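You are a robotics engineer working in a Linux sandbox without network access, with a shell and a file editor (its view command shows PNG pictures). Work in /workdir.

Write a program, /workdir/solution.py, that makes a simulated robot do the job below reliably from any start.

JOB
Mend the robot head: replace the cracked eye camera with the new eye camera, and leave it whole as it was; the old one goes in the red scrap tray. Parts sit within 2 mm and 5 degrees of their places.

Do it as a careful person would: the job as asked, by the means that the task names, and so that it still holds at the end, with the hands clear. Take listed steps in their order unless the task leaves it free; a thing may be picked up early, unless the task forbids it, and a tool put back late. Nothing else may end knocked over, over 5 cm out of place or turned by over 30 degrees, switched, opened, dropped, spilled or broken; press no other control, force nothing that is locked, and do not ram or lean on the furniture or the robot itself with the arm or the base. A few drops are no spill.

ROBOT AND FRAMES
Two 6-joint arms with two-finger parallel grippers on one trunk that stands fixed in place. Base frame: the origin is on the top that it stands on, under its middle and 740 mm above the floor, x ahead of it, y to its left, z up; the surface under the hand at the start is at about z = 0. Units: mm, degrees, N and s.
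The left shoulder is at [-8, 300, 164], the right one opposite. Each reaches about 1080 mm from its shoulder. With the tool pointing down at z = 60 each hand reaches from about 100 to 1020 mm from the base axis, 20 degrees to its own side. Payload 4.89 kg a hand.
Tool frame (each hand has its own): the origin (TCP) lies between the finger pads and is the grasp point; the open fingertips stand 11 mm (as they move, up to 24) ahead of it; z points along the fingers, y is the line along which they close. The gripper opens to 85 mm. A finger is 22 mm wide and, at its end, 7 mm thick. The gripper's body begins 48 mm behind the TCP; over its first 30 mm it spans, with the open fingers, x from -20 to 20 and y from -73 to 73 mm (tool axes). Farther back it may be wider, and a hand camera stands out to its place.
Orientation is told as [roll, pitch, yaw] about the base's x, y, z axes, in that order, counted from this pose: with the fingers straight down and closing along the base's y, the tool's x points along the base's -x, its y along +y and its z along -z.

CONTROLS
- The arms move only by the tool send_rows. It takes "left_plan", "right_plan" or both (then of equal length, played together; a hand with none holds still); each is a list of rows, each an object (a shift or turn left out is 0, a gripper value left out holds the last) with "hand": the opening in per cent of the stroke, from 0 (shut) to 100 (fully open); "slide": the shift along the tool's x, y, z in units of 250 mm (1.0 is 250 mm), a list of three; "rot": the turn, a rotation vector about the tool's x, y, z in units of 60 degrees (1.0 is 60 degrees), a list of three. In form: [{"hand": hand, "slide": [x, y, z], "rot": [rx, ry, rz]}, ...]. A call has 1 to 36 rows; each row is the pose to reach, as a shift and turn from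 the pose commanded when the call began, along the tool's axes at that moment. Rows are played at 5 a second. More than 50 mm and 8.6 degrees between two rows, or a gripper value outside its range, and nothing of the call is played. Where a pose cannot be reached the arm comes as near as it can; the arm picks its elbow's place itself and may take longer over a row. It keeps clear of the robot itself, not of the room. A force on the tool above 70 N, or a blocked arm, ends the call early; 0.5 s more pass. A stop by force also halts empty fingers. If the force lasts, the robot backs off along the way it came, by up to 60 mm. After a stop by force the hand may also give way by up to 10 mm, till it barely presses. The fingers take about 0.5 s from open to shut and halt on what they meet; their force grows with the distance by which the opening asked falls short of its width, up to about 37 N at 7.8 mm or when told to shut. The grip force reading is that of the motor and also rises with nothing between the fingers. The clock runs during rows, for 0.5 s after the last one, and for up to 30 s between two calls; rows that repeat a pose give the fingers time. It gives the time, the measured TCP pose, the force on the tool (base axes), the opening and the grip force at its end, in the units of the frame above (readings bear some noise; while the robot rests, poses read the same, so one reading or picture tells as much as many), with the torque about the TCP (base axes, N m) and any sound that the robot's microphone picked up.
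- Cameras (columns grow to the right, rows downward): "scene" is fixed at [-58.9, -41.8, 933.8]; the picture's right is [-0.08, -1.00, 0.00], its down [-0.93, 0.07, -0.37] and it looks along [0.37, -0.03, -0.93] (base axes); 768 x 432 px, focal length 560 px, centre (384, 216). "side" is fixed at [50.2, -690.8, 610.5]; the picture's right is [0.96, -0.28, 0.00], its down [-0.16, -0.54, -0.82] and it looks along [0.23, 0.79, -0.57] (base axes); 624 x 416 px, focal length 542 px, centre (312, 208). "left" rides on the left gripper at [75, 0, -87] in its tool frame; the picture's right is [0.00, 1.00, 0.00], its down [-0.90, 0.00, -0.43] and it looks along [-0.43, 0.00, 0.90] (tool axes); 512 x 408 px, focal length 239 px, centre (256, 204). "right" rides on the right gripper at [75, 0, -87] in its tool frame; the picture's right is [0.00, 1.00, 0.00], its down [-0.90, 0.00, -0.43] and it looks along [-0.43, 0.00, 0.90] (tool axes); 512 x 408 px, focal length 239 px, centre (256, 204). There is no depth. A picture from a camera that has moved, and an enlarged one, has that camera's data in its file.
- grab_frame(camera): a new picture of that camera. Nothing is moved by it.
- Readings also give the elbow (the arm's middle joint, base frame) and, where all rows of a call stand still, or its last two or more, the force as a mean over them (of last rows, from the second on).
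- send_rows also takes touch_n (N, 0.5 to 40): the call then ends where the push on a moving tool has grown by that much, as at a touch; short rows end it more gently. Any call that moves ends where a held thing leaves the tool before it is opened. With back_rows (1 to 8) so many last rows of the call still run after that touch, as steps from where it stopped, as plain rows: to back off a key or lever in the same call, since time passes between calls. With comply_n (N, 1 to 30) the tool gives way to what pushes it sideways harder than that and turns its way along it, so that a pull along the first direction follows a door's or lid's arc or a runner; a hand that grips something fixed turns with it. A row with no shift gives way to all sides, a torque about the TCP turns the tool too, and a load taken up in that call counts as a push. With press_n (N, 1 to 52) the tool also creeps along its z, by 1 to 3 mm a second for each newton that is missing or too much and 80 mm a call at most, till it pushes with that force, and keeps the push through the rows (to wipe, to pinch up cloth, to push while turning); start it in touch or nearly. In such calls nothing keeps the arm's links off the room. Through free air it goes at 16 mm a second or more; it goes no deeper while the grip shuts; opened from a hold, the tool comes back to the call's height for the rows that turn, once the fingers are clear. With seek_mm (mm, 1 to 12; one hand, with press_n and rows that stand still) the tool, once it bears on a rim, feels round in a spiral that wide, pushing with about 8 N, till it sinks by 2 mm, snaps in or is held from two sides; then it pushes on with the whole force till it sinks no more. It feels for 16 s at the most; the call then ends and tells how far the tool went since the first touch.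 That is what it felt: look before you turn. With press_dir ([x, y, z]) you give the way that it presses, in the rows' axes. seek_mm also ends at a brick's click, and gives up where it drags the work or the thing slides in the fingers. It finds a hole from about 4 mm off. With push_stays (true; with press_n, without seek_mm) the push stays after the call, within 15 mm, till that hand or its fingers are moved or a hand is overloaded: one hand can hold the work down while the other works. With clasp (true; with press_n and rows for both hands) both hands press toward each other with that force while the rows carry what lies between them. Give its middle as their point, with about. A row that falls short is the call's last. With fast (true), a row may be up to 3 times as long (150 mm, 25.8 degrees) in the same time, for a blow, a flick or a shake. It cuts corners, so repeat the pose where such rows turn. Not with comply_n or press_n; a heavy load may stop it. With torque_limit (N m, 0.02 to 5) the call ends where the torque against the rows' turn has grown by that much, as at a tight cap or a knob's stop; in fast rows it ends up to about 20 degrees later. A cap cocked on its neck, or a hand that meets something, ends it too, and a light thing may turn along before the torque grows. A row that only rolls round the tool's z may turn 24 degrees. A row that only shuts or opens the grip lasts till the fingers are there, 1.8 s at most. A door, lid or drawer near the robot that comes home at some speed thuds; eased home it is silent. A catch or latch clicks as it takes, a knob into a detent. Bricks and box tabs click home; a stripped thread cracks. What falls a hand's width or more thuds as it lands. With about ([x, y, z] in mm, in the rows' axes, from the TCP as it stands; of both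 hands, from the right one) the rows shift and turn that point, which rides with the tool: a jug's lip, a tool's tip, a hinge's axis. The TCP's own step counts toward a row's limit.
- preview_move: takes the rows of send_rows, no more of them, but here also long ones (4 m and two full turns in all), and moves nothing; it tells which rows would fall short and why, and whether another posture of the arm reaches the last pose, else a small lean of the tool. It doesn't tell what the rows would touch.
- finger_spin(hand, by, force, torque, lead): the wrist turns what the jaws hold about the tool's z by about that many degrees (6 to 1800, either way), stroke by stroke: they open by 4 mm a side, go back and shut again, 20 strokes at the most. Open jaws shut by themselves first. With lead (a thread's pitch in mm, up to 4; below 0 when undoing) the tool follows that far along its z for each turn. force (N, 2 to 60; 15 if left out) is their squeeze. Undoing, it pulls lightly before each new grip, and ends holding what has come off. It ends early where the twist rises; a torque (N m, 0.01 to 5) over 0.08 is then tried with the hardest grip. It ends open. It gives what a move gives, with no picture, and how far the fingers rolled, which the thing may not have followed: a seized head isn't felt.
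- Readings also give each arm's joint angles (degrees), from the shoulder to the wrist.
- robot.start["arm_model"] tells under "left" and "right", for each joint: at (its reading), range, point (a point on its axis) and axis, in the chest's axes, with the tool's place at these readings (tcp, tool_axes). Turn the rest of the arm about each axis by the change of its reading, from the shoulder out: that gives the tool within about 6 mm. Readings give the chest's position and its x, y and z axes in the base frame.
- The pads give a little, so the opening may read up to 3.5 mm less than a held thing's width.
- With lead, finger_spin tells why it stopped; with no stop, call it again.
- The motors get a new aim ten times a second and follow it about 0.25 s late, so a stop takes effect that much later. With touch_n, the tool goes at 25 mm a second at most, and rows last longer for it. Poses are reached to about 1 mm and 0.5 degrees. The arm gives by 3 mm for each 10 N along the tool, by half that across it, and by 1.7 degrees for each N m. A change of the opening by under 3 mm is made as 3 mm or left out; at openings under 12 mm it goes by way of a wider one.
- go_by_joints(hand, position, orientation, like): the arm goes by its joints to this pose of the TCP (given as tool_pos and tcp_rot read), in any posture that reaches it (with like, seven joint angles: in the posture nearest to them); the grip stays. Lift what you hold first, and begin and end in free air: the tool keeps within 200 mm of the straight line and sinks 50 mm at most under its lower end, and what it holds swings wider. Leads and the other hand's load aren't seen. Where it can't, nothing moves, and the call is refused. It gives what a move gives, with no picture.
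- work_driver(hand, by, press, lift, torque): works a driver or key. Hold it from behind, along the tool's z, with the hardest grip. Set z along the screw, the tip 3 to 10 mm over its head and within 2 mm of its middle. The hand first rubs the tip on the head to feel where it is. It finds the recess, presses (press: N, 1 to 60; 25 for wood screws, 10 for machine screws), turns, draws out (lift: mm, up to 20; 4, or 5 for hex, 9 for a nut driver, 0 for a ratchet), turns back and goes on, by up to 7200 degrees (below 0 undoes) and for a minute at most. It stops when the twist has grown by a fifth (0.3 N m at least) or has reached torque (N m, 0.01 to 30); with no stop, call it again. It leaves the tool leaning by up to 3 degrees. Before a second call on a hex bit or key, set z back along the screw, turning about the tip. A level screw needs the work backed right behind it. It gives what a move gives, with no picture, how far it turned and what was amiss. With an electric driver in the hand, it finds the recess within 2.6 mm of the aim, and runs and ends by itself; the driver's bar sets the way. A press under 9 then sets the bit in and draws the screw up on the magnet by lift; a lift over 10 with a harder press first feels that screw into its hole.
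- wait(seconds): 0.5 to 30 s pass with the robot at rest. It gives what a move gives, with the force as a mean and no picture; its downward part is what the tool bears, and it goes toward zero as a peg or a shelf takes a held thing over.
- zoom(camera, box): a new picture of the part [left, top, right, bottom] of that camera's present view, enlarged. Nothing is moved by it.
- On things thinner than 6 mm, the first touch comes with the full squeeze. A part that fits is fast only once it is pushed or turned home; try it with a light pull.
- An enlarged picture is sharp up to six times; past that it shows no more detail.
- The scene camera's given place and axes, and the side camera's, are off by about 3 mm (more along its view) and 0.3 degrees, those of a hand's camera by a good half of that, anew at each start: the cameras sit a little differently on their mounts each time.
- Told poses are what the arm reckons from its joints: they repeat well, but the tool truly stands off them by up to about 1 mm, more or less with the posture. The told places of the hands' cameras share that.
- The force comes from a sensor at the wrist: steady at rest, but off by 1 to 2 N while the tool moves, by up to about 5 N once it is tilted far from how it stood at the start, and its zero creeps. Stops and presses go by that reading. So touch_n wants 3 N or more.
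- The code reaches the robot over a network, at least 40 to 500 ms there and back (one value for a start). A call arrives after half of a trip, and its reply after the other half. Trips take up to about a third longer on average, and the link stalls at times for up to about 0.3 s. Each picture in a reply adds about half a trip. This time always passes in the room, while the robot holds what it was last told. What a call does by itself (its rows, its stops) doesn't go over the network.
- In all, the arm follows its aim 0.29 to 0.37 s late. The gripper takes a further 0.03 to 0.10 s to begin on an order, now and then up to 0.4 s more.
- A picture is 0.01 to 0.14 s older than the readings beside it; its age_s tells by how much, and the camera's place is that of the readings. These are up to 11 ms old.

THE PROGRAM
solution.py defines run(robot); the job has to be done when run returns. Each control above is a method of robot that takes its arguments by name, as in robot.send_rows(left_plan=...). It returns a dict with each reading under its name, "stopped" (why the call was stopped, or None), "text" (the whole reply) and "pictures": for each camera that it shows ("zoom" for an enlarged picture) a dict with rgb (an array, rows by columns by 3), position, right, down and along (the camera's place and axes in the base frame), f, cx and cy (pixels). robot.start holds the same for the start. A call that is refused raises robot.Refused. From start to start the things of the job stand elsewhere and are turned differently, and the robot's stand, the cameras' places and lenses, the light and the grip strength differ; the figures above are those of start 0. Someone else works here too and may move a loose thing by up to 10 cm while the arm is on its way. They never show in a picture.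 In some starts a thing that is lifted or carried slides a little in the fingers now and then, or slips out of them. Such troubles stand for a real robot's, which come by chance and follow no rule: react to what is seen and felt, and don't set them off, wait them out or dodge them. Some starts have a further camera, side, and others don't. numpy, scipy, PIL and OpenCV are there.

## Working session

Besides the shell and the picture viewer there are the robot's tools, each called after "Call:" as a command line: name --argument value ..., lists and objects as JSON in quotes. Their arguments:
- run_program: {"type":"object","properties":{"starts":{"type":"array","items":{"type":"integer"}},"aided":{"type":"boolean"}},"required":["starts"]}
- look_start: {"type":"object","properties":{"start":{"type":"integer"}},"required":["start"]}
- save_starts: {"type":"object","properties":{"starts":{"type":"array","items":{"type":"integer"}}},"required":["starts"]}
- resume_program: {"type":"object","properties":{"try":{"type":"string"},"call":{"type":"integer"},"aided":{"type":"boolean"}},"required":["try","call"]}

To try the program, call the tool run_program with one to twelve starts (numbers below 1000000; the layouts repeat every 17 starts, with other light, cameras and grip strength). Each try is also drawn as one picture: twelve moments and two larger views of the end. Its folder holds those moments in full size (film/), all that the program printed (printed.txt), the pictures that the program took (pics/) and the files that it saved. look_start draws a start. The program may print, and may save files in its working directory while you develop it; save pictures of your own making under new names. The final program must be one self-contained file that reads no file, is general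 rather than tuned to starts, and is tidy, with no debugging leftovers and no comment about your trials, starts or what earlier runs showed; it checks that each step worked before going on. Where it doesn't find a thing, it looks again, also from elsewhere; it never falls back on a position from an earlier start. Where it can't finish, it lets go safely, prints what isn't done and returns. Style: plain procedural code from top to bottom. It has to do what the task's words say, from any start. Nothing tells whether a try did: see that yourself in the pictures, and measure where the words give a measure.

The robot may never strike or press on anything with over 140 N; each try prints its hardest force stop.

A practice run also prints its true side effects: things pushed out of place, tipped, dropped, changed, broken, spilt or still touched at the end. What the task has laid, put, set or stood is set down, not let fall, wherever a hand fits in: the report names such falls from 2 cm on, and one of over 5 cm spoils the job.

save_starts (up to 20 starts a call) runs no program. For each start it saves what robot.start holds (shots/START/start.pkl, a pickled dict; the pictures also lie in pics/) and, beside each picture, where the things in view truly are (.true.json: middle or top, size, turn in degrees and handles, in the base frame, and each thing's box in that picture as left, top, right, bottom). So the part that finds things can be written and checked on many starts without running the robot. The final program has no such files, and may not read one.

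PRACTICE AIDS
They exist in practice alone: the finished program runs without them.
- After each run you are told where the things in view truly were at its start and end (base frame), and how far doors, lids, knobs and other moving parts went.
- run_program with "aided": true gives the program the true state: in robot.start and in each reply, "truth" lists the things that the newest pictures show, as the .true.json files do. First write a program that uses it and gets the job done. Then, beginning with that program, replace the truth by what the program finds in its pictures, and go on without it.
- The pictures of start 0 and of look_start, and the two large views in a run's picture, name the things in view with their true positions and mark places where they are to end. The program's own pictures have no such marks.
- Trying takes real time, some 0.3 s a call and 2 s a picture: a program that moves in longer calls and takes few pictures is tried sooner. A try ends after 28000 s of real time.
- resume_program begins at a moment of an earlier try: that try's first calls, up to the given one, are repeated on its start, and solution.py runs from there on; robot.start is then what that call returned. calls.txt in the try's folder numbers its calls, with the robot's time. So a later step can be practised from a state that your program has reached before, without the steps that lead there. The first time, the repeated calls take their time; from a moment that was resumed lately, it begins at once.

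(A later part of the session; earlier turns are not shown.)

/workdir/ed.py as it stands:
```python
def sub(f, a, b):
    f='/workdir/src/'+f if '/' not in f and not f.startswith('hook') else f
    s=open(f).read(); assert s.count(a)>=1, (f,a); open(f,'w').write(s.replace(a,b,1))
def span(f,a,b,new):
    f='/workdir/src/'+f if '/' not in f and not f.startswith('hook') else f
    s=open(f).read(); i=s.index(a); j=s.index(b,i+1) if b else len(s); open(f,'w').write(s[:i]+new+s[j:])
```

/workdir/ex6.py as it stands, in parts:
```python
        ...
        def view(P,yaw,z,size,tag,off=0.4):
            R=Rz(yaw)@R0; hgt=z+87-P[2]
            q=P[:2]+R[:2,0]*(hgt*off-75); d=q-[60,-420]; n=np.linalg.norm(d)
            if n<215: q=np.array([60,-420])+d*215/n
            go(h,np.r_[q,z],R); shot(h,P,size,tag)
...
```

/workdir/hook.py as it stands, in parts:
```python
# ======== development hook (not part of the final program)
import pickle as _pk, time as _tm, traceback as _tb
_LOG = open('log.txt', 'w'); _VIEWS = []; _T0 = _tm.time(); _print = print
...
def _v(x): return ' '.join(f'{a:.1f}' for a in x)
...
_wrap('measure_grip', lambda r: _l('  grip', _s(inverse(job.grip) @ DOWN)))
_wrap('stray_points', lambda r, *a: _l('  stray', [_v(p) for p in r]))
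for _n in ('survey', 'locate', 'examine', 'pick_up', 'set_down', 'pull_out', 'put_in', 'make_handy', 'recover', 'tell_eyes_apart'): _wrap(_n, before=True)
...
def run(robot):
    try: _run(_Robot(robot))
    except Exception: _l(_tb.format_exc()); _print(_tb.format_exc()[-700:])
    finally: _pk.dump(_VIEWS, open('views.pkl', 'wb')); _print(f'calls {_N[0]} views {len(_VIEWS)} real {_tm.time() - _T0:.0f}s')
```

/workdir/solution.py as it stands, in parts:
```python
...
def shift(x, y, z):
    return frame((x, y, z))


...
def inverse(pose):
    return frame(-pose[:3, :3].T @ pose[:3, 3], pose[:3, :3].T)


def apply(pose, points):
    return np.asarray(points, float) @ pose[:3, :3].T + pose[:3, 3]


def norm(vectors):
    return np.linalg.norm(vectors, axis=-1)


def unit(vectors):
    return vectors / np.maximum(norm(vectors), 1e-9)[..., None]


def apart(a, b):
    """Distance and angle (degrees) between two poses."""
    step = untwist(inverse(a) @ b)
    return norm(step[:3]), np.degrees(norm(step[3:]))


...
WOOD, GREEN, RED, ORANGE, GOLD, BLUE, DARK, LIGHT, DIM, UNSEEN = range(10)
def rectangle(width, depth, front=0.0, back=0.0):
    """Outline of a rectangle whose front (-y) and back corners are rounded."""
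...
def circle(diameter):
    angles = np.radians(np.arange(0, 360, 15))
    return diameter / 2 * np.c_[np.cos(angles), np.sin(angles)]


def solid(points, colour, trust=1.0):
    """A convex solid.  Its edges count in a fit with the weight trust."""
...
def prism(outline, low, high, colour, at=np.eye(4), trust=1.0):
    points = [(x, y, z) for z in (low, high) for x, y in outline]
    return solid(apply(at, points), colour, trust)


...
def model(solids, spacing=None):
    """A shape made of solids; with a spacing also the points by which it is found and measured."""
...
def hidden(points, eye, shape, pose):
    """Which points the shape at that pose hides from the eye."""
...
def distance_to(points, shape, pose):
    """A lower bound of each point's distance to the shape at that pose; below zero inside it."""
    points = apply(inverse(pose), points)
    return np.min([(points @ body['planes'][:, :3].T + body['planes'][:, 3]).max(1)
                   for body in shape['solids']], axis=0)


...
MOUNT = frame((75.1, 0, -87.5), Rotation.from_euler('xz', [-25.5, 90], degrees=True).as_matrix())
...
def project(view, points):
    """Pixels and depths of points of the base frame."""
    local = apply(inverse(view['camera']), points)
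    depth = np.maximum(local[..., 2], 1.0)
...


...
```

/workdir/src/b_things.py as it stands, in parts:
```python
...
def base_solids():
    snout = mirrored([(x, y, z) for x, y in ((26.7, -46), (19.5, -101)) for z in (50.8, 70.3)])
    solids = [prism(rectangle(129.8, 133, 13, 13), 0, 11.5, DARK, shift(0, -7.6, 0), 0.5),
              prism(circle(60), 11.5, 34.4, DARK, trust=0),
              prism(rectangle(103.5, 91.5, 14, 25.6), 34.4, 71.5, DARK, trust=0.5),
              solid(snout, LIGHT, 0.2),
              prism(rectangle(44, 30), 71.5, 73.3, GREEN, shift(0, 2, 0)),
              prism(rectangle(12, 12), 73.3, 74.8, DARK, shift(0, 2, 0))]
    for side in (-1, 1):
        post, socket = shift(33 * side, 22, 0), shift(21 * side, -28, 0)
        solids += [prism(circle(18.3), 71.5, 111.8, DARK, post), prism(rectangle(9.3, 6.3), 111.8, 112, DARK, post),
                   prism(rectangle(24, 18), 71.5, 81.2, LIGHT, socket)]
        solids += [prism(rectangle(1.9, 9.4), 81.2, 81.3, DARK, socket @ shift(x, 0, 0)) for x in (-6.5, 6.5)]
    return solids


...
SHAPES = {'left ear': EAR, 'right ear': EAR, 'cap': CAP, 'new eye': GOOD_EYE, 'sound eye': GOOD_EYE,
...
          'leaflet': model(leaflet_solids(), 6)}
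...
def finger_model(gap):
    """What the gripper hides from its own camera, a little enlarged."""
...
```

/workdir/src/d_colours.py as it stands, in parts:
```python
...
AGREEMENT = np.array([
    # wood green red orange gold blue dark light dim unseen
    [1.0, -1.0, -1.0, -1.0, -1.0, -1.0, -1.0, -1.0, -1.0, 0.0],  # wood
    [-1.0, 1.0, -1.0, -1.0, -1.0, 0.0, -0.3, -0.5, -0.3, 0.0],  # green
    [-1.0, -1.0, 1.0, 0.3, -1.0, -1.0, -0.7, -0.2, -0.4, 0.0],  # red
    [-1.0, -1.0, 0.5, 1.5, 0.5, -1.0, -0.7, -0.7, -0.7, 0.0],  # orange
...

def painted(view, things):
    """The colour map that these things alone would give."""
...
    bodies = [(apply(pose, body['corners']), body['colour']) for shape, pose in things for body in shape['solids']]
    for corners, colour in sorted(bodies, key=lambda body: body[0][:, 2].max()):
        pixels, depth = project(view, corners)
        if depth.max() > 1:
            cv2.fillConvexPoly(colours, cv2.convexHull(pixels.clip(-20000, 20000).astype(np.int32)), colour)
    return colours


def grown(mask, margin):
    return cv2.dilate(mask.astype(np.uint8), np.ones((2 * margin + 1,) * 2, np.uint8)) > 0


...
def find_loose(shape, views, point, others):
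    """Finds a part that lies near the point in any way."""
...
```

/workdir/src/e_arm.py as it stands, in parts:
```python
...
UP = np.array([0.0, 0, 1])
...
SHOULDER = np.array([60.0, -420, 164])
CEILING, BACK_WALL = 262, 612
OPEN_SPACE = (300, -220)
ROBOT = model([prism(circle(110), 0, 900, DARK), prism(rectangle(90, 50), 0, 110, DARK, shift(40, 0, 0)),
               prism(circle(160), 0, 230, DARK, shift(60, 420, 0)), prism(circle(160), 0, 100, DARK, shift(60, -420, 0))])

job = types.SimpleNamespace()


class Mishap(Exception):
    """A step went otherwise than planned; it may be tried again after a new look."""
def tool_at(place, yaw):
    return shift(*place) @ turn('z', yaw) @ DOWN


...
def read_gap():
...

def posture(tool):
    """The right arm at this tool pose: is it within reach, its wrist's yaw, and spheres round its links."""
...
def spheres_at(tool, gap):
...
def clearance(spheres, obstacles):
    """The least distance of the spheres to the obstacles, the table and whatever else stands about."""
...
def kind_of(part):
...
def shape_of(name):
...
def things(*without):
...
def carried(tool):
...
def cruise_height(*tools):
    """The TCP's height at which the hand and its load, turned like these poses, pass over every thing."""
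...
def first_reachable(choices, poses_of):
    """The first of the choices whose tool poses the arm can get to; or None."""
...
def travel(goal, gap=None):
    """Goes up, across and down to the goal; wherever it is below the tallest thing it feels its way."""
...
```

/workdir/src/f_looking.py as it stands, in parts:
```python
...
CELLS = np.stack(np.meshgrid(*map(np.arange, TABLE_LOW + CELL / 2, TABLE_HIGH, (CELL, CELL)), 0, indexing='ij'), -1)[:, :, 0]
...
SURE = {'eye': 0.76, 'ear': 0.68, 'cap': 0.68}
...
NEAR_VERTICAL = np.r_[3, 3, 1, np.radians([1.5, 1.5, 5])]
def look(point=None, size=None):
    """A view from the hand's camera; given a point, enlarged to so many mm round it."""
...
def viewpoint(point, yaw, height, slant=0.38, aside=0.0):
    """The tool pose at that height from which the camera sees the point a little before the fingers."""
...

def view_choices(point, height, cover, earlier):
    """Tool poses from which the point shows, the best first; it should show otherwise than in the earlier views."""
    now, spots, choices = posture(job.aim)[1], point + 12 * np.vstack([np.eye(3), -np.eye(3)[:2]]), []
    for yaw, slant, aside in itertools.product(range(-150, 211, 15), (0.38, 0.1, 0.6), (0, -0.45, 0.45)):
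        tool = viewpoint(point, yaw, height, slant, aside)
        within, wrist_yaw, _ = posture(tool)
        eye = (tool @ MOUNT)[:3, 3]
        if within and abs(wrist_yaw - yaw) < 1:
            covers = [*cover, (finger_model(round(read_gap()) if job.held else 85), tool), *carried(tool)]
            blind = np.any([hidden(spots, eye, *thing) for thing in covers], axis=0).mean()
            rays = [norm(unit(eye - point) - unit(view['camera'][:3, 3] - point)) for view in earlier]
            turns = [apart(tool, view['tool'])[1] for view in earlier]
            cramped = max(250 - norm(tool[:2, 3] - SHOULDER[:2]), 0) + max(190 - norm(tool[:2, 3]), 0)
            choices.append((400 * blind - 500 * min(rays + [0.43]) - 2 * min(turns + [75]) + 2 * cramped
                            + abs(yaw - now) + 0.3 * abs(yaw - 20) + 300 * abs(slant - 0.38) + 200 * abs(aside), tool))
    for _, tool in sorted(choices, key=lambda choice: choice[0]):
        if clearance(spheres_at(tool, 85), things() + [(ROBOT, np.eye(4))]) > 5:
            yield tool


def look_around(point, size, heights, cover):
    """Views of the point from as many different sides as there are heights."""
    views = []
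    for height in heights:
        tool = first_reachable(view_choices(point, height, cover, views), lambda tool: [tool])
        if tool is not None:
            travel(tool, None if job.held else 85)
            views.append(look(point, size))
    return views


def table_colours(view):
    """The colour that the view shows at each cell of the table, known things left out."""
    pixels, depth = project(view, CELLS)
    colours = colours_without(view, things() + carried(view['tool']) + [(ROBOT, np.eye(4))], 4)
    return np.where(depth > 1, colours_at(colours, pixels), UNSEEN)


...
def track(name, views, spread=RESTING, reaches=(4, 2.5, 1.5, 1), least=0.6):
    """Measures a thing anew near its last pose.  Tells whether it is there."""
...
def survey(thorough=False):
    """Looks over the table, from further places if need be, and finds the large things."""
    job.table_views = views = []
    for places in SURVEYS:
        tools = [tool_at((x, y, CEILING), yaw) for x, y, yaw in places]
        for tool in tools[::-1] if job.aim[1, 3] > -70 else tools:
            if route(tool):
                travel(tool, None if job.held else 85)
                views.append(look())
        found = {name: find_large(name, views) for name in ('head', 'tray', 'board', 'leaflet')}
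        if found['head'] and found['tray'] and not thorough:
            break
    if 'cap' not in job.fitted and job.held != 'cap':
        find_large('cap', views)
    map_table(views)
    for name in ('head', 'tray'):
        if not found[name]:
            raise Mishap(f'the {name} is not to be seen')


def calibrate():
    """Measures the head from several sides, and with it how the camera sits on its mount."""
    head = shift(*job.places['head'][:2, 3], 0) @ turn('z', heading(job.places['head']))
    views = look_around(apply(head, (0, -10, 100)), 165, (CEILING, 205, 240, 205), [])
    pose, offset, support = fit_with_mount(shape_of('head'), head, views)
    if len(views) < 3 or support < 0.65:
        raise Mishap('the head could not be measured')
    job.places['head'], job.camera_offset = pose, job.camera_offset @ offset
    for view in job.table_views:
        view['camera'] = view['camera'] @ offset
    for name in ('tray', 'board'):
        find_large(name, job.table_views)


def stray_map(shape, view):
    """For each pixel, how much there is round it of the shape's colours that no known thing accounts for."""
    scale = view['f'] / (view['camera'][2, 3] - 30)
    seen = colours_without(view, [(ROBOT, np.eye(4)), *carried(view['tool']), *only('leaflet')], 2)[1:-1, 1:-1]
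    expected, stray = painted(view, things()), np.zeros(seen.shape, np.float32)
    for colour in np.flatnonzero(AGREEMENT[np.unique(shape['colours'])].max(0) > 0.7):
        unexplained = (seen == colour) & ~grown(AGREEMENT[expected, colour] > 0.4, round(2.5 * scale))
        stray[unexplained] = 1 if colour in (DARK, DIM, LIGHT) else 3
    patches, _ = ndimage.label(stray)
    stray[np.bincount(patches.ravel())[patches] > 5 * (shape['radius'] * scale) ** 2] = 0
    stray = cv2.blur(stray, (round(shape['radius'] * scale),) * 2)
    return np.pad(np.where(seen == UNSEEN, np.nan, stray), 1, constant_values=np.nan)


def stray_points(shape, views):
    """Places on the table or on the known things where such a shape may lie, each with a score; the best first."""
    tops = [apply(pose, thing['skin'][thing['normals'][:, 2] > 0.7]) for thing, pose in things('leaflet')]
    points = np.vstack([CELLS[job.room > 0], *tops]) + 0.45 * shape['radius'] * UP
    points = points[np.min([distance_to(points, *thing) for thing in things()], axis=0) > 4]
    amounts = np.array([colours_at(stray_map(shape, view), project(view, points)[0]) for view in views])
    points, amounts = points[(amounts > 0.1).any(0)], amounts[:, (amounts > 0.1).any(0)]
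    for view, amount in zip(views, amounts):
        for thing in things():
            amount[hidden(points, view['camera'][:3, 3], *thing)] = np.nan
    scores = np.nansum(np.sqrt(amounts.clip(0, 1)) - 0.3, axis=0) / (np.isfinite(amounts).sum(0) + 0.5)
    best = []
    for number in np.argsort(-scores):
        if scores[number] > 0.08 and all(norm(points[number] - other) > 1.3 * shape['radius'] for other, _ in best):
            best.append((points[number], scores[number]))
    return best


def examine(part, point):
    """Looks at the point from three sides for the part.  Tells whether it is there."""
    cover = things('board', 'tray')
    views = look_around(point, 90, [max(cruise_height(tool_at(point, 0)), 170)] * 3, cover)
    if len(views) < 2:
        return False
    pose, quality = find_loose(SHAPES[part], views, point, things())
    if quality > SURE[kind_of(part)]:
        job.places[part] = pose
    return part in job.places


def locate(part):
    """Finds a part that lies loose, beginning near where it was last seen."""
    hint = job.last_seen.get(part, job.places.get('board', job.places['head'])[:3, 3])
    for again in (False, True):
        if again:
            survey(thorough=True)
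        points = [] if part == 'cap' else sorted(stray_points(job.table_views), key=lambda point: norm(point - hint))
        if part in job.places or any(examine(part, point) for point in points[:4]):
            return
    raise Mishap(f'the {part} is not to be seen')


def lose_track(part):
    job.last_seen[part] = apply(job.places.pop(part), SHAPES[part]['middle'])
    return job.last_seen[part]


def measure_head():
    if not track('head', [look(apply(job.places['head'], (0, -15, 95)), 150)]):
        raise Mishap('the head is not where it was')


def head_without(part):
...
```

View /workdir/m1.png

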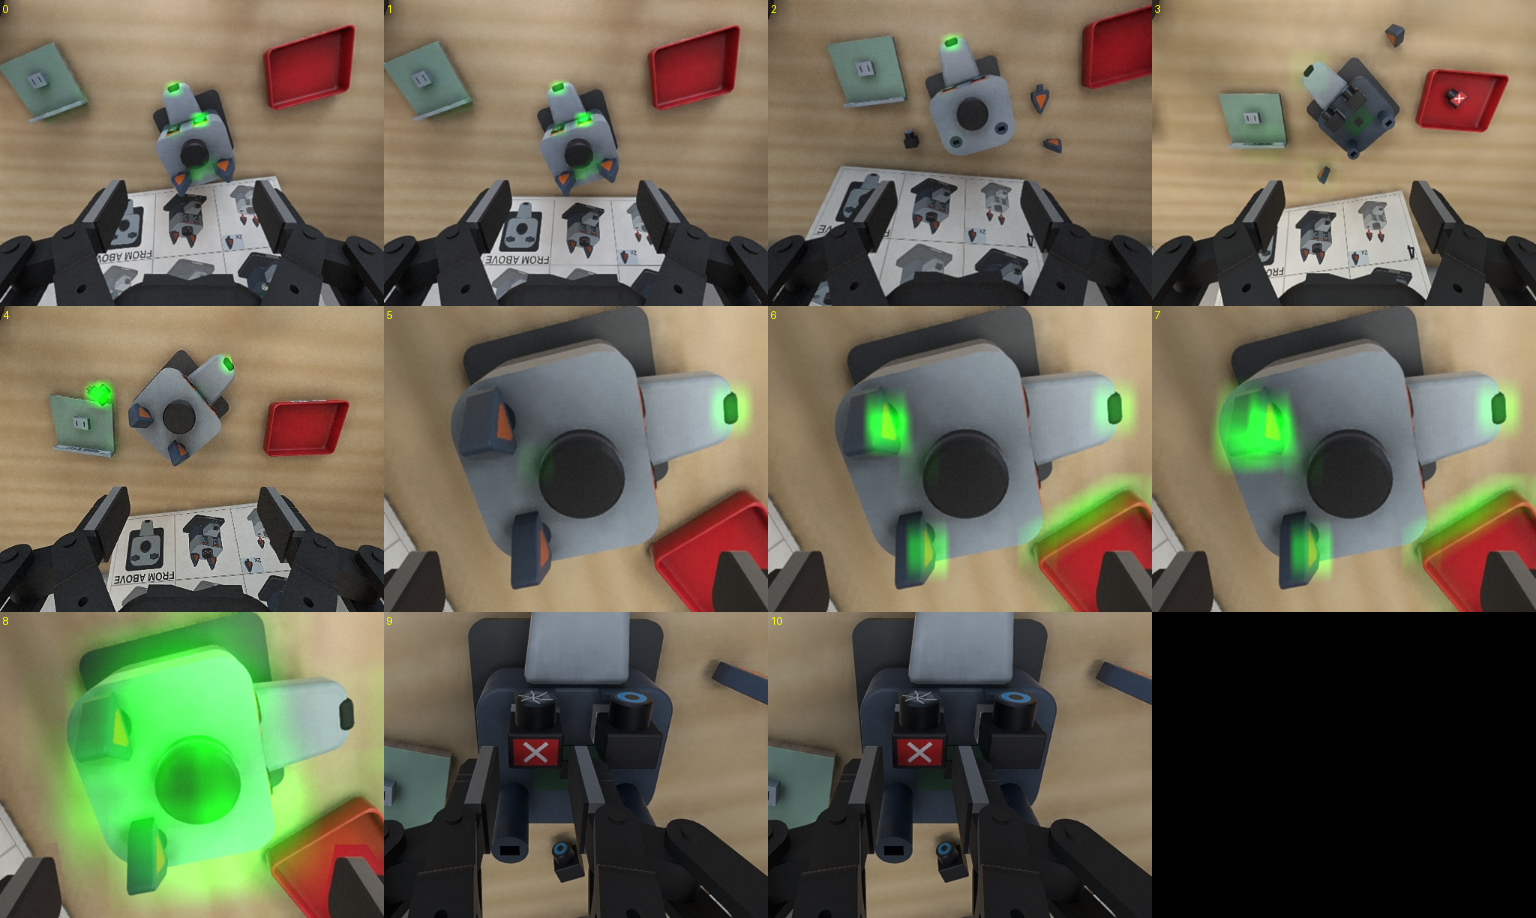

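```bash
cd /workdir && python3 - <<'EOF'
from ed import *
span('d_colours.py','def painted(','def grown(','''def painted(view, things, last=None):
    """The colour map that these things alone would give; solids of the colour last are not covered by others."""
    colours = np.full(view['colours'].shape, WOOD, np.uint8)
    bodies = [(apply(pose, body['corners']), body['colour']) for shape, pose in things for body in shape['solids']]
    for corners, colour in sorted(bodies, key=lambda body: (body[1] == last, body[0][:, 2].max())):
        depth = apply(inverse(view['camera']), corners)[:, 2] - 10
        ahead, behind = corners[depth > 0], corners[depth <= 0]
        share = depth[depth > 0, None] / (depth[depth > 0, None] - depth[depth <= 0])
        cuts = (ahead[:, None] + share[..., None] * (behind - ahead[:, None])).reshape(-1, 3)
        if len(ahead):
            pixels = project(view, np.vstack([ahead, cuts]))[0].clip(-30000, 30000)
            cv2.fillConvexPoly(colours, cv2.convexHull(pixels.astype(np.int32)), colour)
    return colours


''')
span('f_looking.py',"    expected, stray = painted(","    patches, _ = ndimage.label(stray)","""    stray = np.zeros(seen.shape, np.float32)
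    for colour in np.flatnonzero(AGREEMENT[np.unique(shape['colours'])].max(0) > 0.7):
        grey = colour in (DARK, DIM, LIGHT)
        explained = AGREEMENT[painted(view, things(), None if grey else colour), colour] > (0.4 if grey else 0.2)
        stray[(seen == colour) & ~grown(explained, round(2.5 * scale))] = 1 if grey else 3
""")
sub('f_looking.py',"CELLS[job.room > 0]","CELLS[(job.room > 0) & (CELLS[..., 0] < BACK_WALL - 20)]")
sub('b_things.py',"""              solid(snout, LIGHT, 0.2),
""","""              solid(snout, LIGHT, 0.2), prism(rectangle(15, 8), 64, 72, DARK, shift(0, -98, 0), 0),
""")
span('e_arm.py','ROBOT = ','job = ','''ROBOT = model([prism(circle(110), 0, 900, DARK), prism(rectangle(90, 50), 0, 110, DARK, shift(40, 0, 0)),
               prism(rectangle(160, 290), 0, 230, DARK, shift(60, 355, 0)),
               prism(circle(160), 0, 100, DARK, shift(60, -420, 0))])

''')
span('f_looking.py','def examine(','def lose_track(','''def examine(part, point):
    """Looks at the point from three sides for the part.  Tells whether it is there."""
    shape = SHAPES[part]
    views = look_around(point, 3.5 * shape['radius'], [max(cruise_height(tool_at(point, 0)), 170)] * 3)
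    if len(views) < 2:
        return False
    for name in ('head', 'board', 'tray', 'leaflet'):
        if name in job.places and distance_to([point], shape_of(name), job.places[name])[0] < shape['radius']:
            track(name, views, NEAR_VERTICAL * (1, 1, 0.3, 0.1, 0.1, 0.2), (4, 2, 1.3), 0.7)
    pose, quality = find_loose(shape, views, point, things())
    if quality > SURE[kind_of(part)]:
        job.places[part] = pose
    return part in job.places


def locate(part):
    """Finds a part that lies loose: in the last views of the table, in close views of the head, or in new ones."""
    hint, tried = job.last_seen.get(part, job.places.get('board', job.places['head'])[:3, 3]), []
    for attempt, least in enumerate((0.3, 0.2, 0.15)):
        if attempt == 2:
            survey(thorough=True)
        if part in job.places:
            return
        views = views_of_head(230) if attempt == 1 else job.table_views
        strays = [(point, score - norm((point - hint)[:2]) / 3000) for point, score in stray_points(SHAPES[part], views)
                  if score > least and all(norm(point - other) > 15 for other in tried)]
        for point, _ in sorted(strays, key=lambda stray: -stray[1])[:3]:
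            if examine(part, point):
                return
            tried.append(point)
    raise Mishap(f'the {part} is not to be seen')


''')
sub('f_looking.py','def look_around(point, size, heights, cover):','def look_around(point, size, heights):')
sub('f_looking.py','view_choices(point, height, cover, views)','view_choices(point, height, views)')
sub('f_looking.py','def view_choices(point, height, cover, earlier):','def view_choices(point, height, earlier):')
sub('f_looking.py',"""    for yaw, slant, aside in itertools""","""    cover = [thing for thing in things() + [(ROBOT, np.eye(4))] if distance_to(spots, *thing).min() < 150]
    for yaw, slant, aside in itertools""")
sub('f_looking.py','def table_colours(','''def views_of_head(size):
    return look_around(apply(job.places['head'], (0, -10, 100)) + 70 * UP * (size > 1000), size, (CEILING, 205, 240, 205))


def table_colours(''')
span('f_looking.py','def view_choices(','def table_colours(','''def view_choices(point, height, earlier, cover):
    """Tool poses from which the point shows, the best first; it should show otherwise than in the earlier views."""
    now, spots, choices = posture(job.aim)[1], point + 12 * np.vstack([np.eye(3), -np.eye(3)[:2]]), []
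    cover = [thing for thing in cover if distance_to(spots, *thing).min() < 150]
    for yaw, slant, aside in itertools.product(range(-150, 211, 15), (0.38, 0.1, 0.6), (0, -0.45, 0.45)):
        tool = viewpoint(point, yaw, height, slant, aside)
        within, wrist_yaw, _ = posture(tool)
        eye = (tool @ MOUNT)[:3, 3]
        if within and abs(wrist_yaw - yaw) < 1:
            covers = [*cover, (finger_model(round(read_gap()) if job.held else 85), tool), *carried(tool)]
            blind = np.any([hidden(spots, eye, *thing) for thing in covers], axis=0).mean()
            rays = [norm(unit(eye - point) - unit(view['camera'][:3, 3] - point)) for view in earlier]
            turns = [apart(tool, view['tool'])[1] for view in earlier]
            cramped = max(250 - norm(tool[:2, 3] - SHOULDER[:2]), 0) + max(190 - norm(tool[:2, 3]), 0)
            choices.append((400 * blind - 500 * min(rays + [0.43]) - 2 * min(turns + [75]) + 2 * cramped
                            + abs(yaw - now) + 0.3 * abs(yaw - 20) + 300 * abs(slant - 0.38) + 200 * abs(aside), tool))
    for _, tool in sorted(choices, key=lambda choice: choice[0]):
        if clearance(spheres_at(tool, 85), things() + [(ROBOT, np.eye(4))]) > 8:
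            yield tool


def look_around(point, size, heights, cover):
    """Views of the point, past the things that may cover it, from as many sides as there are heights."""
    views = []
    for height in heights:
        tool = first_reachable(view_choices(point, height, views, cover), lambda tool: [tool])
        if tool is not None:
            travel(tool, None if job.held else 85)
            views.append(look(point, size))
    if len(views) < 2:
        raise Mishap('the arm cannot get to a good view')
    return views


def views_of_head(size):
    return look_around(apply(job.places['head'], (0, -10, 100)), size, (CEILING, 205, 240, 205), [])


''')
sub('f_looking.py',"""    views = look_around(point, 3.5 * shape['radius'], [max(cruise_height(tool_at(point, 0)), 170)] * 3)
    if len(views) < 2:
        return False
""","""    height = max(cruise_height(tool_at(point, 0)), 170)
    views = look_around(point, 3.5 * shape['radius'], [height] * 3, things() + [(ROBOT, np.eye(4))])
""")
sub('f_looking.py',"""look_around(apply(head, (0, -10, 100)), 165, (CEILING, 205, 240, 205), [])""","views_of_head(165)")
sub('f_looking.py',"""    if len(views) < 2:
        raise Mishap('the arm cannot get to a good view')
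""","")
sub('f_looking.py',"""[height] * 3, things() + [(ROBOT, np.eye(4))])
""","""[height] * 3, things() + [(ROBOT, np.eye(4))])
    if len(views) < 2:
        return False
""")
sub('f_looking.py',"""        found = {name:""","""        if not views:
            continue
        found = {name:""")
sub('f_looking.py',"""    if 'cap' not in job.fitted and job.held != 'cap':
""","""    if not views:
        raise Mishap('the arm cannot get to a view of the table')
    if 'cap' not in job.fitted and job.held != 'cap':
""")
sub('hook.py',"[_v(p) for p in r]","[_v(p) + f' s{s:.2f}' for p, s in r[:5]]")
sub('hook.py',"import pickle as _pk,","import warnings; warnings.simplefilter('ignore'); import pickle as _pk,")
sub('hook.py',"_print(_tb.format_exc()[-700:])","_print(_tb.format_exc()[-200:])")
EOF
python3 t6.py; python3 build.py; python3 -m pyflakes solution.py 2>/dev/null | head
```

```text
013_start14 new eye 0 [([334.0, -12.0, 122.0], 0.2), ([356.0, -67.0, 122.0], 0.18), ([485.0, 135.0, 11.0], 0.13), ([525.0, 145.0, 11.0], 0.11), ([565.0, 145.0, 11.0], 0.1)] 0.1
013_start14 new eye 0 [([55.0, -45.0, 11.0], 0.43), ([334.0, -12.0, 122.0], 0.23), ([75.0, -105.0, 11.0], 0.16)] 0.2
013_start9 right ear 0 [([235.0, 75.0, 12.0], 0.56), ([265.0, 95.0, 12.0], 0.16)] 0.1
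012_start3 cap 0 [([235.0, -495.0, 31.0], 0.47), ([205.0, 355.0, 31.0], 0.37), ([355.0, -595.0, 31.0], 0.31), ([235.0, -595.0, 31.0], 0.31), ([325.0, -505.0, 31.0], 0.17)] 0.1
013_start0 new eye 0 [([225.0, -235.0, 11.0], 0.51)] 0.1
013_start7 new eye 0 [] 0.1
013_start7 left ear 0 [] 0.1
013_start7 left ear left ear [([279.0, -44.0, 124.0], 0.42), ([385.0, -55.0, 12.0], 0.14)] 0.1
013_start7 cap cap [([238.0, 35.0, 103.0], 0.37), ([251.0, -54.0, 103.0], 0.28), ([314.0, 25.0, 43.0], 0.19), ([175.0, -65.0, 31.0], 0.18), ([175.0, 35.0, 31.0], 0.17)] 0.1
013_start1 cracked eye cracked eye [([162.0, -25.0, 92.0], 0.56), ([193.0, -15.0, 84.0], 0.15)] 0.1
013_start1 new eye 0 [([345.0, -35.0, 11.0], 0.42), ([198.0, -38.0, 82.0], 0.3), ([385.0, -35.0, 11.0], 0.13), ([169.0, -32.0, 114.0], 0.12)] 0.1
1617 lines
```

```bash
cd /workdir && ls && wc -l src/*.py solution.py hook.py && ls runs | tail -20
```

```text
ba.pkl
ba.py
ba2.pkl
ba2.py
build.py
devlib.py
dims.json
dims.py
dv.py
ed.py
ex1.py
ex2.py
ex3.py
ex4.py
ex5.py
ex6.py
ex7.py
hook.py
m1.png
m2.png
mont.py
pics
runs
shots
showlog.py
solution.py
src
start0
t1.py
t2.py
t3.py
t4.py
t5.py
t6.py
vv.py
   171 src/a_geometry.py
   115 src/b_things.py
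   117 src/c_edges.py
   168 src/d_colours.py
   279 src/e_arm.py
   271 src/f_looking.py
   169 src/g_planning.py
   160 src/h_handling.py
   113 src/i_job.py
  1617 solution.py
    54 hook.py
  3234 total
010_start7
011_start0
011_start1
011_start12
011_start13
011_start14
011_start16
011_start3
011_start5
011_start7
011_start9
012_start3
012_start7
013_start0
013_start1
013_start14
013_start16
013_start7
013_start9
014_start0
```

```bash
cd /workdir && cat src/a_geometry.py src/b_things.py
```

```text
"""Mend the robot head: take it apart, swap the cracked eye camera and put it together again.

The right arm does the work.  Every thing is a set of convex solids; it is found in the hand camera's
pictures by its colours and then measured by its edges.  Lengths are in mm, poses are 4 x 4 matrices.
"""
import functools
import itertools
import types

import cv2
import numpy as np
from scipy import ndimage
from scipy.spatial import ConvexHull
from scipy.spatial.transform import Rotation

# ---------------------------------------------------------------- poses


def frame(place=(0, 0, 0), axes=np.eye(3)):
    pose = np.eye(4)
    pose[:3, :3], pose[:3, 3] = axes, place
    return pose


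def shift(x, y, z):
    return frame((x, y, z))


def turn(axes, degrees):
    return frame(axes=Rotation.from_euler(axes, degrees, degrees=True).as_matrix())


def twist(step):
    """The pose of a shift (first three values) and a rotation vector in radians (last three)."""
    return frame(step[:3], Rotation.from_rotvec(step[3:]).as_matrix())


def untwist(pose):
    return np.r_[pose[:3, 3], Rotation.from_matrix(pose[:3, :3]).as_rotvec()]


def inverse(pose):
    return frame(-pose[:3, :3].T @ pose[:3, 3], pose[:3, :3].T)


def apply(pose, points):
    return np.asarray(points, float) @ pose[:3, :3].T + pose[:3, 3]


def norm(vectors):
    return np.linalg.norm(vectors, axis=-1)


def unit(vectors):
    return vectors / np.maximum(norm(vectors), 1e-9)[..., None]


def apart(a, b):
    """Distance and angle (degrees) between two poses."""
    step = untwist(inverse(a) @ b)
    return norm(step[:3]), np.degrees(norm(step[3:]))


def tilt(pose):
    return np.degrees(np.arccos(np.clip(pose[2, 2], -1, 1)))


def heading(pose):
    return np.degrees(np.arctan2(pose[1, 0] - pose[0, 1], pose[0, 0] + pose[1, 1]))


# ---------------------------------------------------------------- shapes

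WOOD, GREEN, RED, ORANGE, GOLD, BLUE, DARK, LIGHT, DIM, UNSEEN = range(10)


def rectangle(width, depth, front=0.0, back=0.0):
    """Outline of a rectangle whose front (-y) and back corners are rounded."""
    points = []
    for quarter, radius in enumerate((back, back, front, front)):
        middle = (np.array([width, depth]) / 2 - radius) * [(1, 1), (-1, 1), (-1, -1), (1, -1)][quarter]
        angles = np.radians(90 * quarter + np.linspace(0, 90, 7 if radius else 1))
        points += list(middle + radius * np.c_[np.cos(angles), np.sin(angles)])
    return np.array(points)


def circle(diameter):
    angles = np.radians(np.arange(0, 360, 15))
    return diameter / 2 * np.c_[np.cos(angles), np.sin(angles)]


def solid(points, colour, trust=1.0):
    """A convex solid.  Its edges count in a fit with the weight trust."""
    hull = ConvexHull(points)
    edges = [(*sorted(set(hull.simplices[i]) & set(hull.simplices[j])), i, j)
             for i, others in enumerate(hull.neighbors) for j in others
             if i < j and hull.equations[i, :3] @ hull.equations[j, :3] < 0.9999]
    return dict(corners=np.array(points, float), colour=colour, trust=trust,
                faces=hull.simplices, normals=hull.equations[:, :3],
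                planes=np.unique(hull.equations.round(5), axis=0),
                edges=[(a, b, hull.equations[i, :3], hull.equations[j, :3]) for a, b, i, j in edges])


def prism(outline, low, high, colour, at=np.eye(4), trust=1.0):
    points = [(x, y, z) for z in (low, high) for x, y in outline]
    return solid(apply(at, points), colour, trust)


def edge_points(solids, spacing):
    """Points along the solids' edges, each with its direction, its two faces' normals and a weight."""
    rows = []
    for body in solids:
        for a, b, first, second in body['edges']:
            start, along = body['corners'][a], body['corners'][b] - body['corners'][a]
            count = int(np.ceil(norm(along) / spacing)) if norm(along) > 0.6 and body['trust'] else 0
            rows += [(*(start + along * (k + 0.5) / count), *unit(along), *first, *second,
                      body['trust'] * norm(along) / spacing / count) for k in range(count)]
    rows = np.array(rows).reshape(-1, 13)
    return dict(points=rows[:, :3], along=rows[:, 3:6], first=rows[:, 6:9], second=rows[:, 9:12],
                weight=rows[:, 12])


def skin_points(shape, count):
    """Points spread over the outer faces, each with its normal and colour; rare colours get more of them."""
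    dice, rows = np.random.default_rng(0), []
    for body in shape['solids']:
        corners = body['corners'][body['faces']]
        area = norm(np.cross(corners[:, 1] - corners[:, 0], corners[:, 2] - corners[:, 0])) / 2
        faces = dice.choice(len(area), int(area.sum() / shape['radius'] ** 2 * 3 * count) + 1, p=area / area.sum())
        points = np.einsum('nk,nkj->nj', dice.dirichlet(np.ones(3), len(faces)), corners[faces])
        rows.append(np.c_[points, body['normals'][faces], np.full(len(faces), body['colour'])])
    rows = dice.permutation(np.vstack(rows))
    rows = rows[distance_to(rows[:, :3] + 0.05 * rows[:, 3:6], shape, np.eye(4)) > 0.02]
    groups = [rows[rows[:, 6] == colour] for colour in np.unique(rows[:, 6])]
    shares = np.array([len(group) for group in groups]) ** 0.6
    rows = np.vstack([group[:int(count * share / shares.sum())] for group, share in zip(groups, shares)])
    rows = dice.permutation(rows)
    return dict(skin=rows[:, :3], normals=rows[:, 3:6], colours=rows[:, 6].astype(int))


def model(solids, spacing=None):
    """A shape made of solids; with a spacing also the points by which it is found and measured."""
    corners = np.vstack([body['corners'] for body in solids])
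    middle = (corners.min(0) + corners.max(0)) / 2
    shape = dict(solids=solids, corners=corners, middle=middle, radius=norm(corners - middle).max())
    if spacing:
        shape.update(edge_points(solids, spacing), **skin_points(shape, 300 * spacing))
    return shape


def hidden(points, eye, shape, pose):
    """Which points the shape at that pose hides from the eye."""
    points, eye = apply(inverse(pose), points), apply(inverse(pose), eye)
    rays = unit(eye - points)
    covered = np.zeros(len(points), bool)
    for body in shape['solids']:
        normals, offsets = body['planes'][:, :3], body['planes'][:, 3]
        height, slope = points @ normals.T + offsets + 0.04, rays @ normals.T
        reach = -height / np.where(np.abs(slope) < 1e-9, 1e-9, slope)
        enter = np.where(slope <= -1e-9, reach, 0).max(1).clip(0)
        covered |= np.where(slope > -1e-9, reach, np.inf).min(1) > enter
    return covered


def distance_to(points, shape, pose):
    """A lower bound of each point's distance to the shape at that pose; below zero inside it."""
    points = apply(inverse(pose), points)
    return np.min([(points @ body['planes'][:, :3].T + body['planes'][:, 3]).max(1)
                   for body in shape['solids']], axis=0)


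# ---------------------------------------------------------------- the things of the job

# The head's frame lies on the table under the middle of the cap, with the snout toward -y.  The eye's frame
# lies in the middle of its body, the ear's at the root of its peg and the cap's in the middle of its rim.
FACING = turn('x', 90)
SEATS = {'cap': shift(0, 0, 71.7),
         'left ear': shift(33, 22, 112.2), 'right ear': shift(-33, 22, 112.2),
         'left eye': shift(21, -28, 92.4), 'right eye': shift(-21, -28, 92.4)}
KNOB = shift(0, -12, 40)


def mirrored(half):
    return [(side * x, *rest) for side in (-1, 1) for x, *rest in half]


def eye_solids(cracked):
    solids = [prism(rectangle(23.6, 17.4), -11.2, 11.2, DARK), prism(circle(17.3), 8.7, 20.9, DARK, FACING)]
    solids += [prism(rectangle(1.3, 8.8), -19.4, -11.2, GOLD, shift(x, 0, 0)) for x in (-6.5, 6.5)]
    if cracked:
        return solids + [prism(rectangle(19.2, 14.5), 11.2, 11.4, RED)]
    return solids + [prism(circle(12.9), 20.9, 21.1, BLUE, FACING), prism(circle(6.1), 21.1, 21.2, DARK, FACING)]


def ear_solids():
    patch = mirrored([(8.15, 5.35), (8.15, 11.6), (0.35, 30.3)])
    return [prism(mirrored([(14.7, 0), (14.7, 12.1), (2.1, 40.7)]), -6.15, 6.15, DARK, FACING),
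            prism(patch, 6.15, 6.35, ORANGE, FACING), prism(patch, -6.35, -6.15, ORANGE, FACING),
            prism(rectangle(8.9, 5.85), -12.2, 0, DARK)]


def cap_solids():
    knob = [(x, y, z) for diameter, z in ((40, 0), (40, 17), (36.5, 19.6)) for x, y in circle(diameter)]
    solids = [prism(rectangle(104, 92, 15, 26), 0, 40, LIGHT), solid(apply(KNOB, knob), DARK)]
    for side in (-1, 1):
        solids += [prism(circle(18.7), 39.8, 40.1, DARK, shift(33 * side, 22, 0)),
                   prism(rectangle(24, 1.2), 31, 34, ORANGE, shift(21 * side, -46.6, 0), 0.3)]
    return solids


def base_solids():
    snout = mirrored([(x, y, z) for x, y in ((26.7, -46), (19.5, -101)) for z in (50.8, 70.3)])
    solids = [prism(rectangle(129.8, 133, 13, 13), 0, 11.5, DARK, shift(0, -7.6, 0), 0.5),
              prism(circle(60), 11.5, 34.4, DARK, trust=0),
              prism(rectangle(103.5, 91.5, 14, 25.6), 34.4, 71.5, DARK, trust=0.5),
              solid(snout, LIGHT, 0.2), prism(rectangle(15, 8), 64, 72, DARK, shift(0, -98, 0), 0),
              prism(rectangle(44, 30), 71.5, 73.3, GREEN, shift(0, 2, 0)),
              prism(rectangle(12, 12), 73.3, 74.8, DARK, shift(0, 2, 0))]
    for side in (-1, 1):
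        post, socket = shift(33 * side, 22, 0), shift(21 * side, -28, 0)
        solids += [prism(circle(18.3), 71.5, 111.8, DARK, post), prism(rectangle(9.3, 6.3), 111.8, 112, DARK, post),
                   prism(rectangle(24, 18), 71.5, 81.2, LIGHT, socket)]
        solids += [prism(rectangle(1.9, 9.4), 81.2, 81.3, DARK, socket @ shift(x, 0, 0)) for x in (-6.5, 6.5)]
    return solids


def board_solids():
    return [prism(rectangle(109.5, 95), 0, 10.6, GREEN, shift(0, -2.7, 0)),
            prism(rectangle(26, 20), 10.6, 19.8, LIGHT, shift(0, -8, 0)),
            prism(rectangle(110, 5), 0, 26.5, LIGHT, shift(0, 47.3, 0))]


def tray_solids():
    solids = [prism(rectangle(118, 88, 8, 8), 0, 4, RED, trust=0)]
    for quarter, (length, out) in enumerate([(62, 50), (47, 65)] * 2):
        wall = mirrored([(length - inset, out - inset - depth, z) for inset, z in ((5, 0), (0, 28)) for depth in (0, 3)])
        solids.append(solid(apply(turn('z', 90 * quarter), wall), RED))
    return solids


def leaflet_solids():
    sheet = mirrored([(210, y + back, z) for y, z in ((-96.5, 0), (46, 265)) for back in (0, 3)])
    return [solid(sheet, LIGHT), solid(mirrored([(200, -90, 0), (200, 0, 170), (200, 96.5, 0)]), LIGHT, 0)]


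def moved_solids(solids, pose):
    return [solid(apply(pose, body['corners']), body['colour'], body['trust']) for body in solids]


EAR, CAP = model(ear_solids(), 2), model(cap_solids(), 4)
GOOD_EYE, CRACKED_EYE = model(eye_solids(False), 2), model(eye_solids(True), 2)
SHAPES = {'left ear': EAR, 'right ear': EAR, 'cap': CAP, 'new eye': GOOD_EYE, 'sound eye': GOOD_EYE,
          'cracked eye': CRACKED_EYE, 'board': model(board_solids(), 4), 'tray': model(tray_solids(), 4),
          'leaflet': model(leaflet_solids(), 6)}


@functools.cache
def head_model(fitted):
    """The head with the given (part, seat) pairs in place."""
    solids = base_solids()
    for part, seat in fitted:
        solids += moved_solids(SHAPES[part]['solids'], SEATS[seat])
    return model(solids, 4)


# ---------------------------------------------------------------- the gripper


def tip_reach(gap):
    """How far the fingertips stand ahead of the TCP at this opening."""
    return np.sqrt(57 ** 2 - (gap / 2 - 5) ** 2) - 32


@functools.cache
def finger_model(gap):
    """What the gripper hides from its own camera, a little enlarged."""
    tip, inner = tip_reach(gap), gap / 2
    solids = [prism(circle(80), -142, -65, DARK)]
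    for side in (-1, 1):
        links = ((inner + 3, tip - 38), (inner + 22, tip - 32), (inner + 34, tip - 50), (66, -70), (5, -70))
        solids += [prism(rectangle(24.5, 8.4), tip - 39, tip + 1.2, DARK, shift(0, side * (inner + 3.7), 0)),
                   prism(rectangle(18, 10), tip - 60, tip - 4, DARK, shift(0, side * (inner + 10), 0)),
                   solid(mirrored([(21, side * y, z) for y, z in links]), DARK)]
    return model(solids)
```

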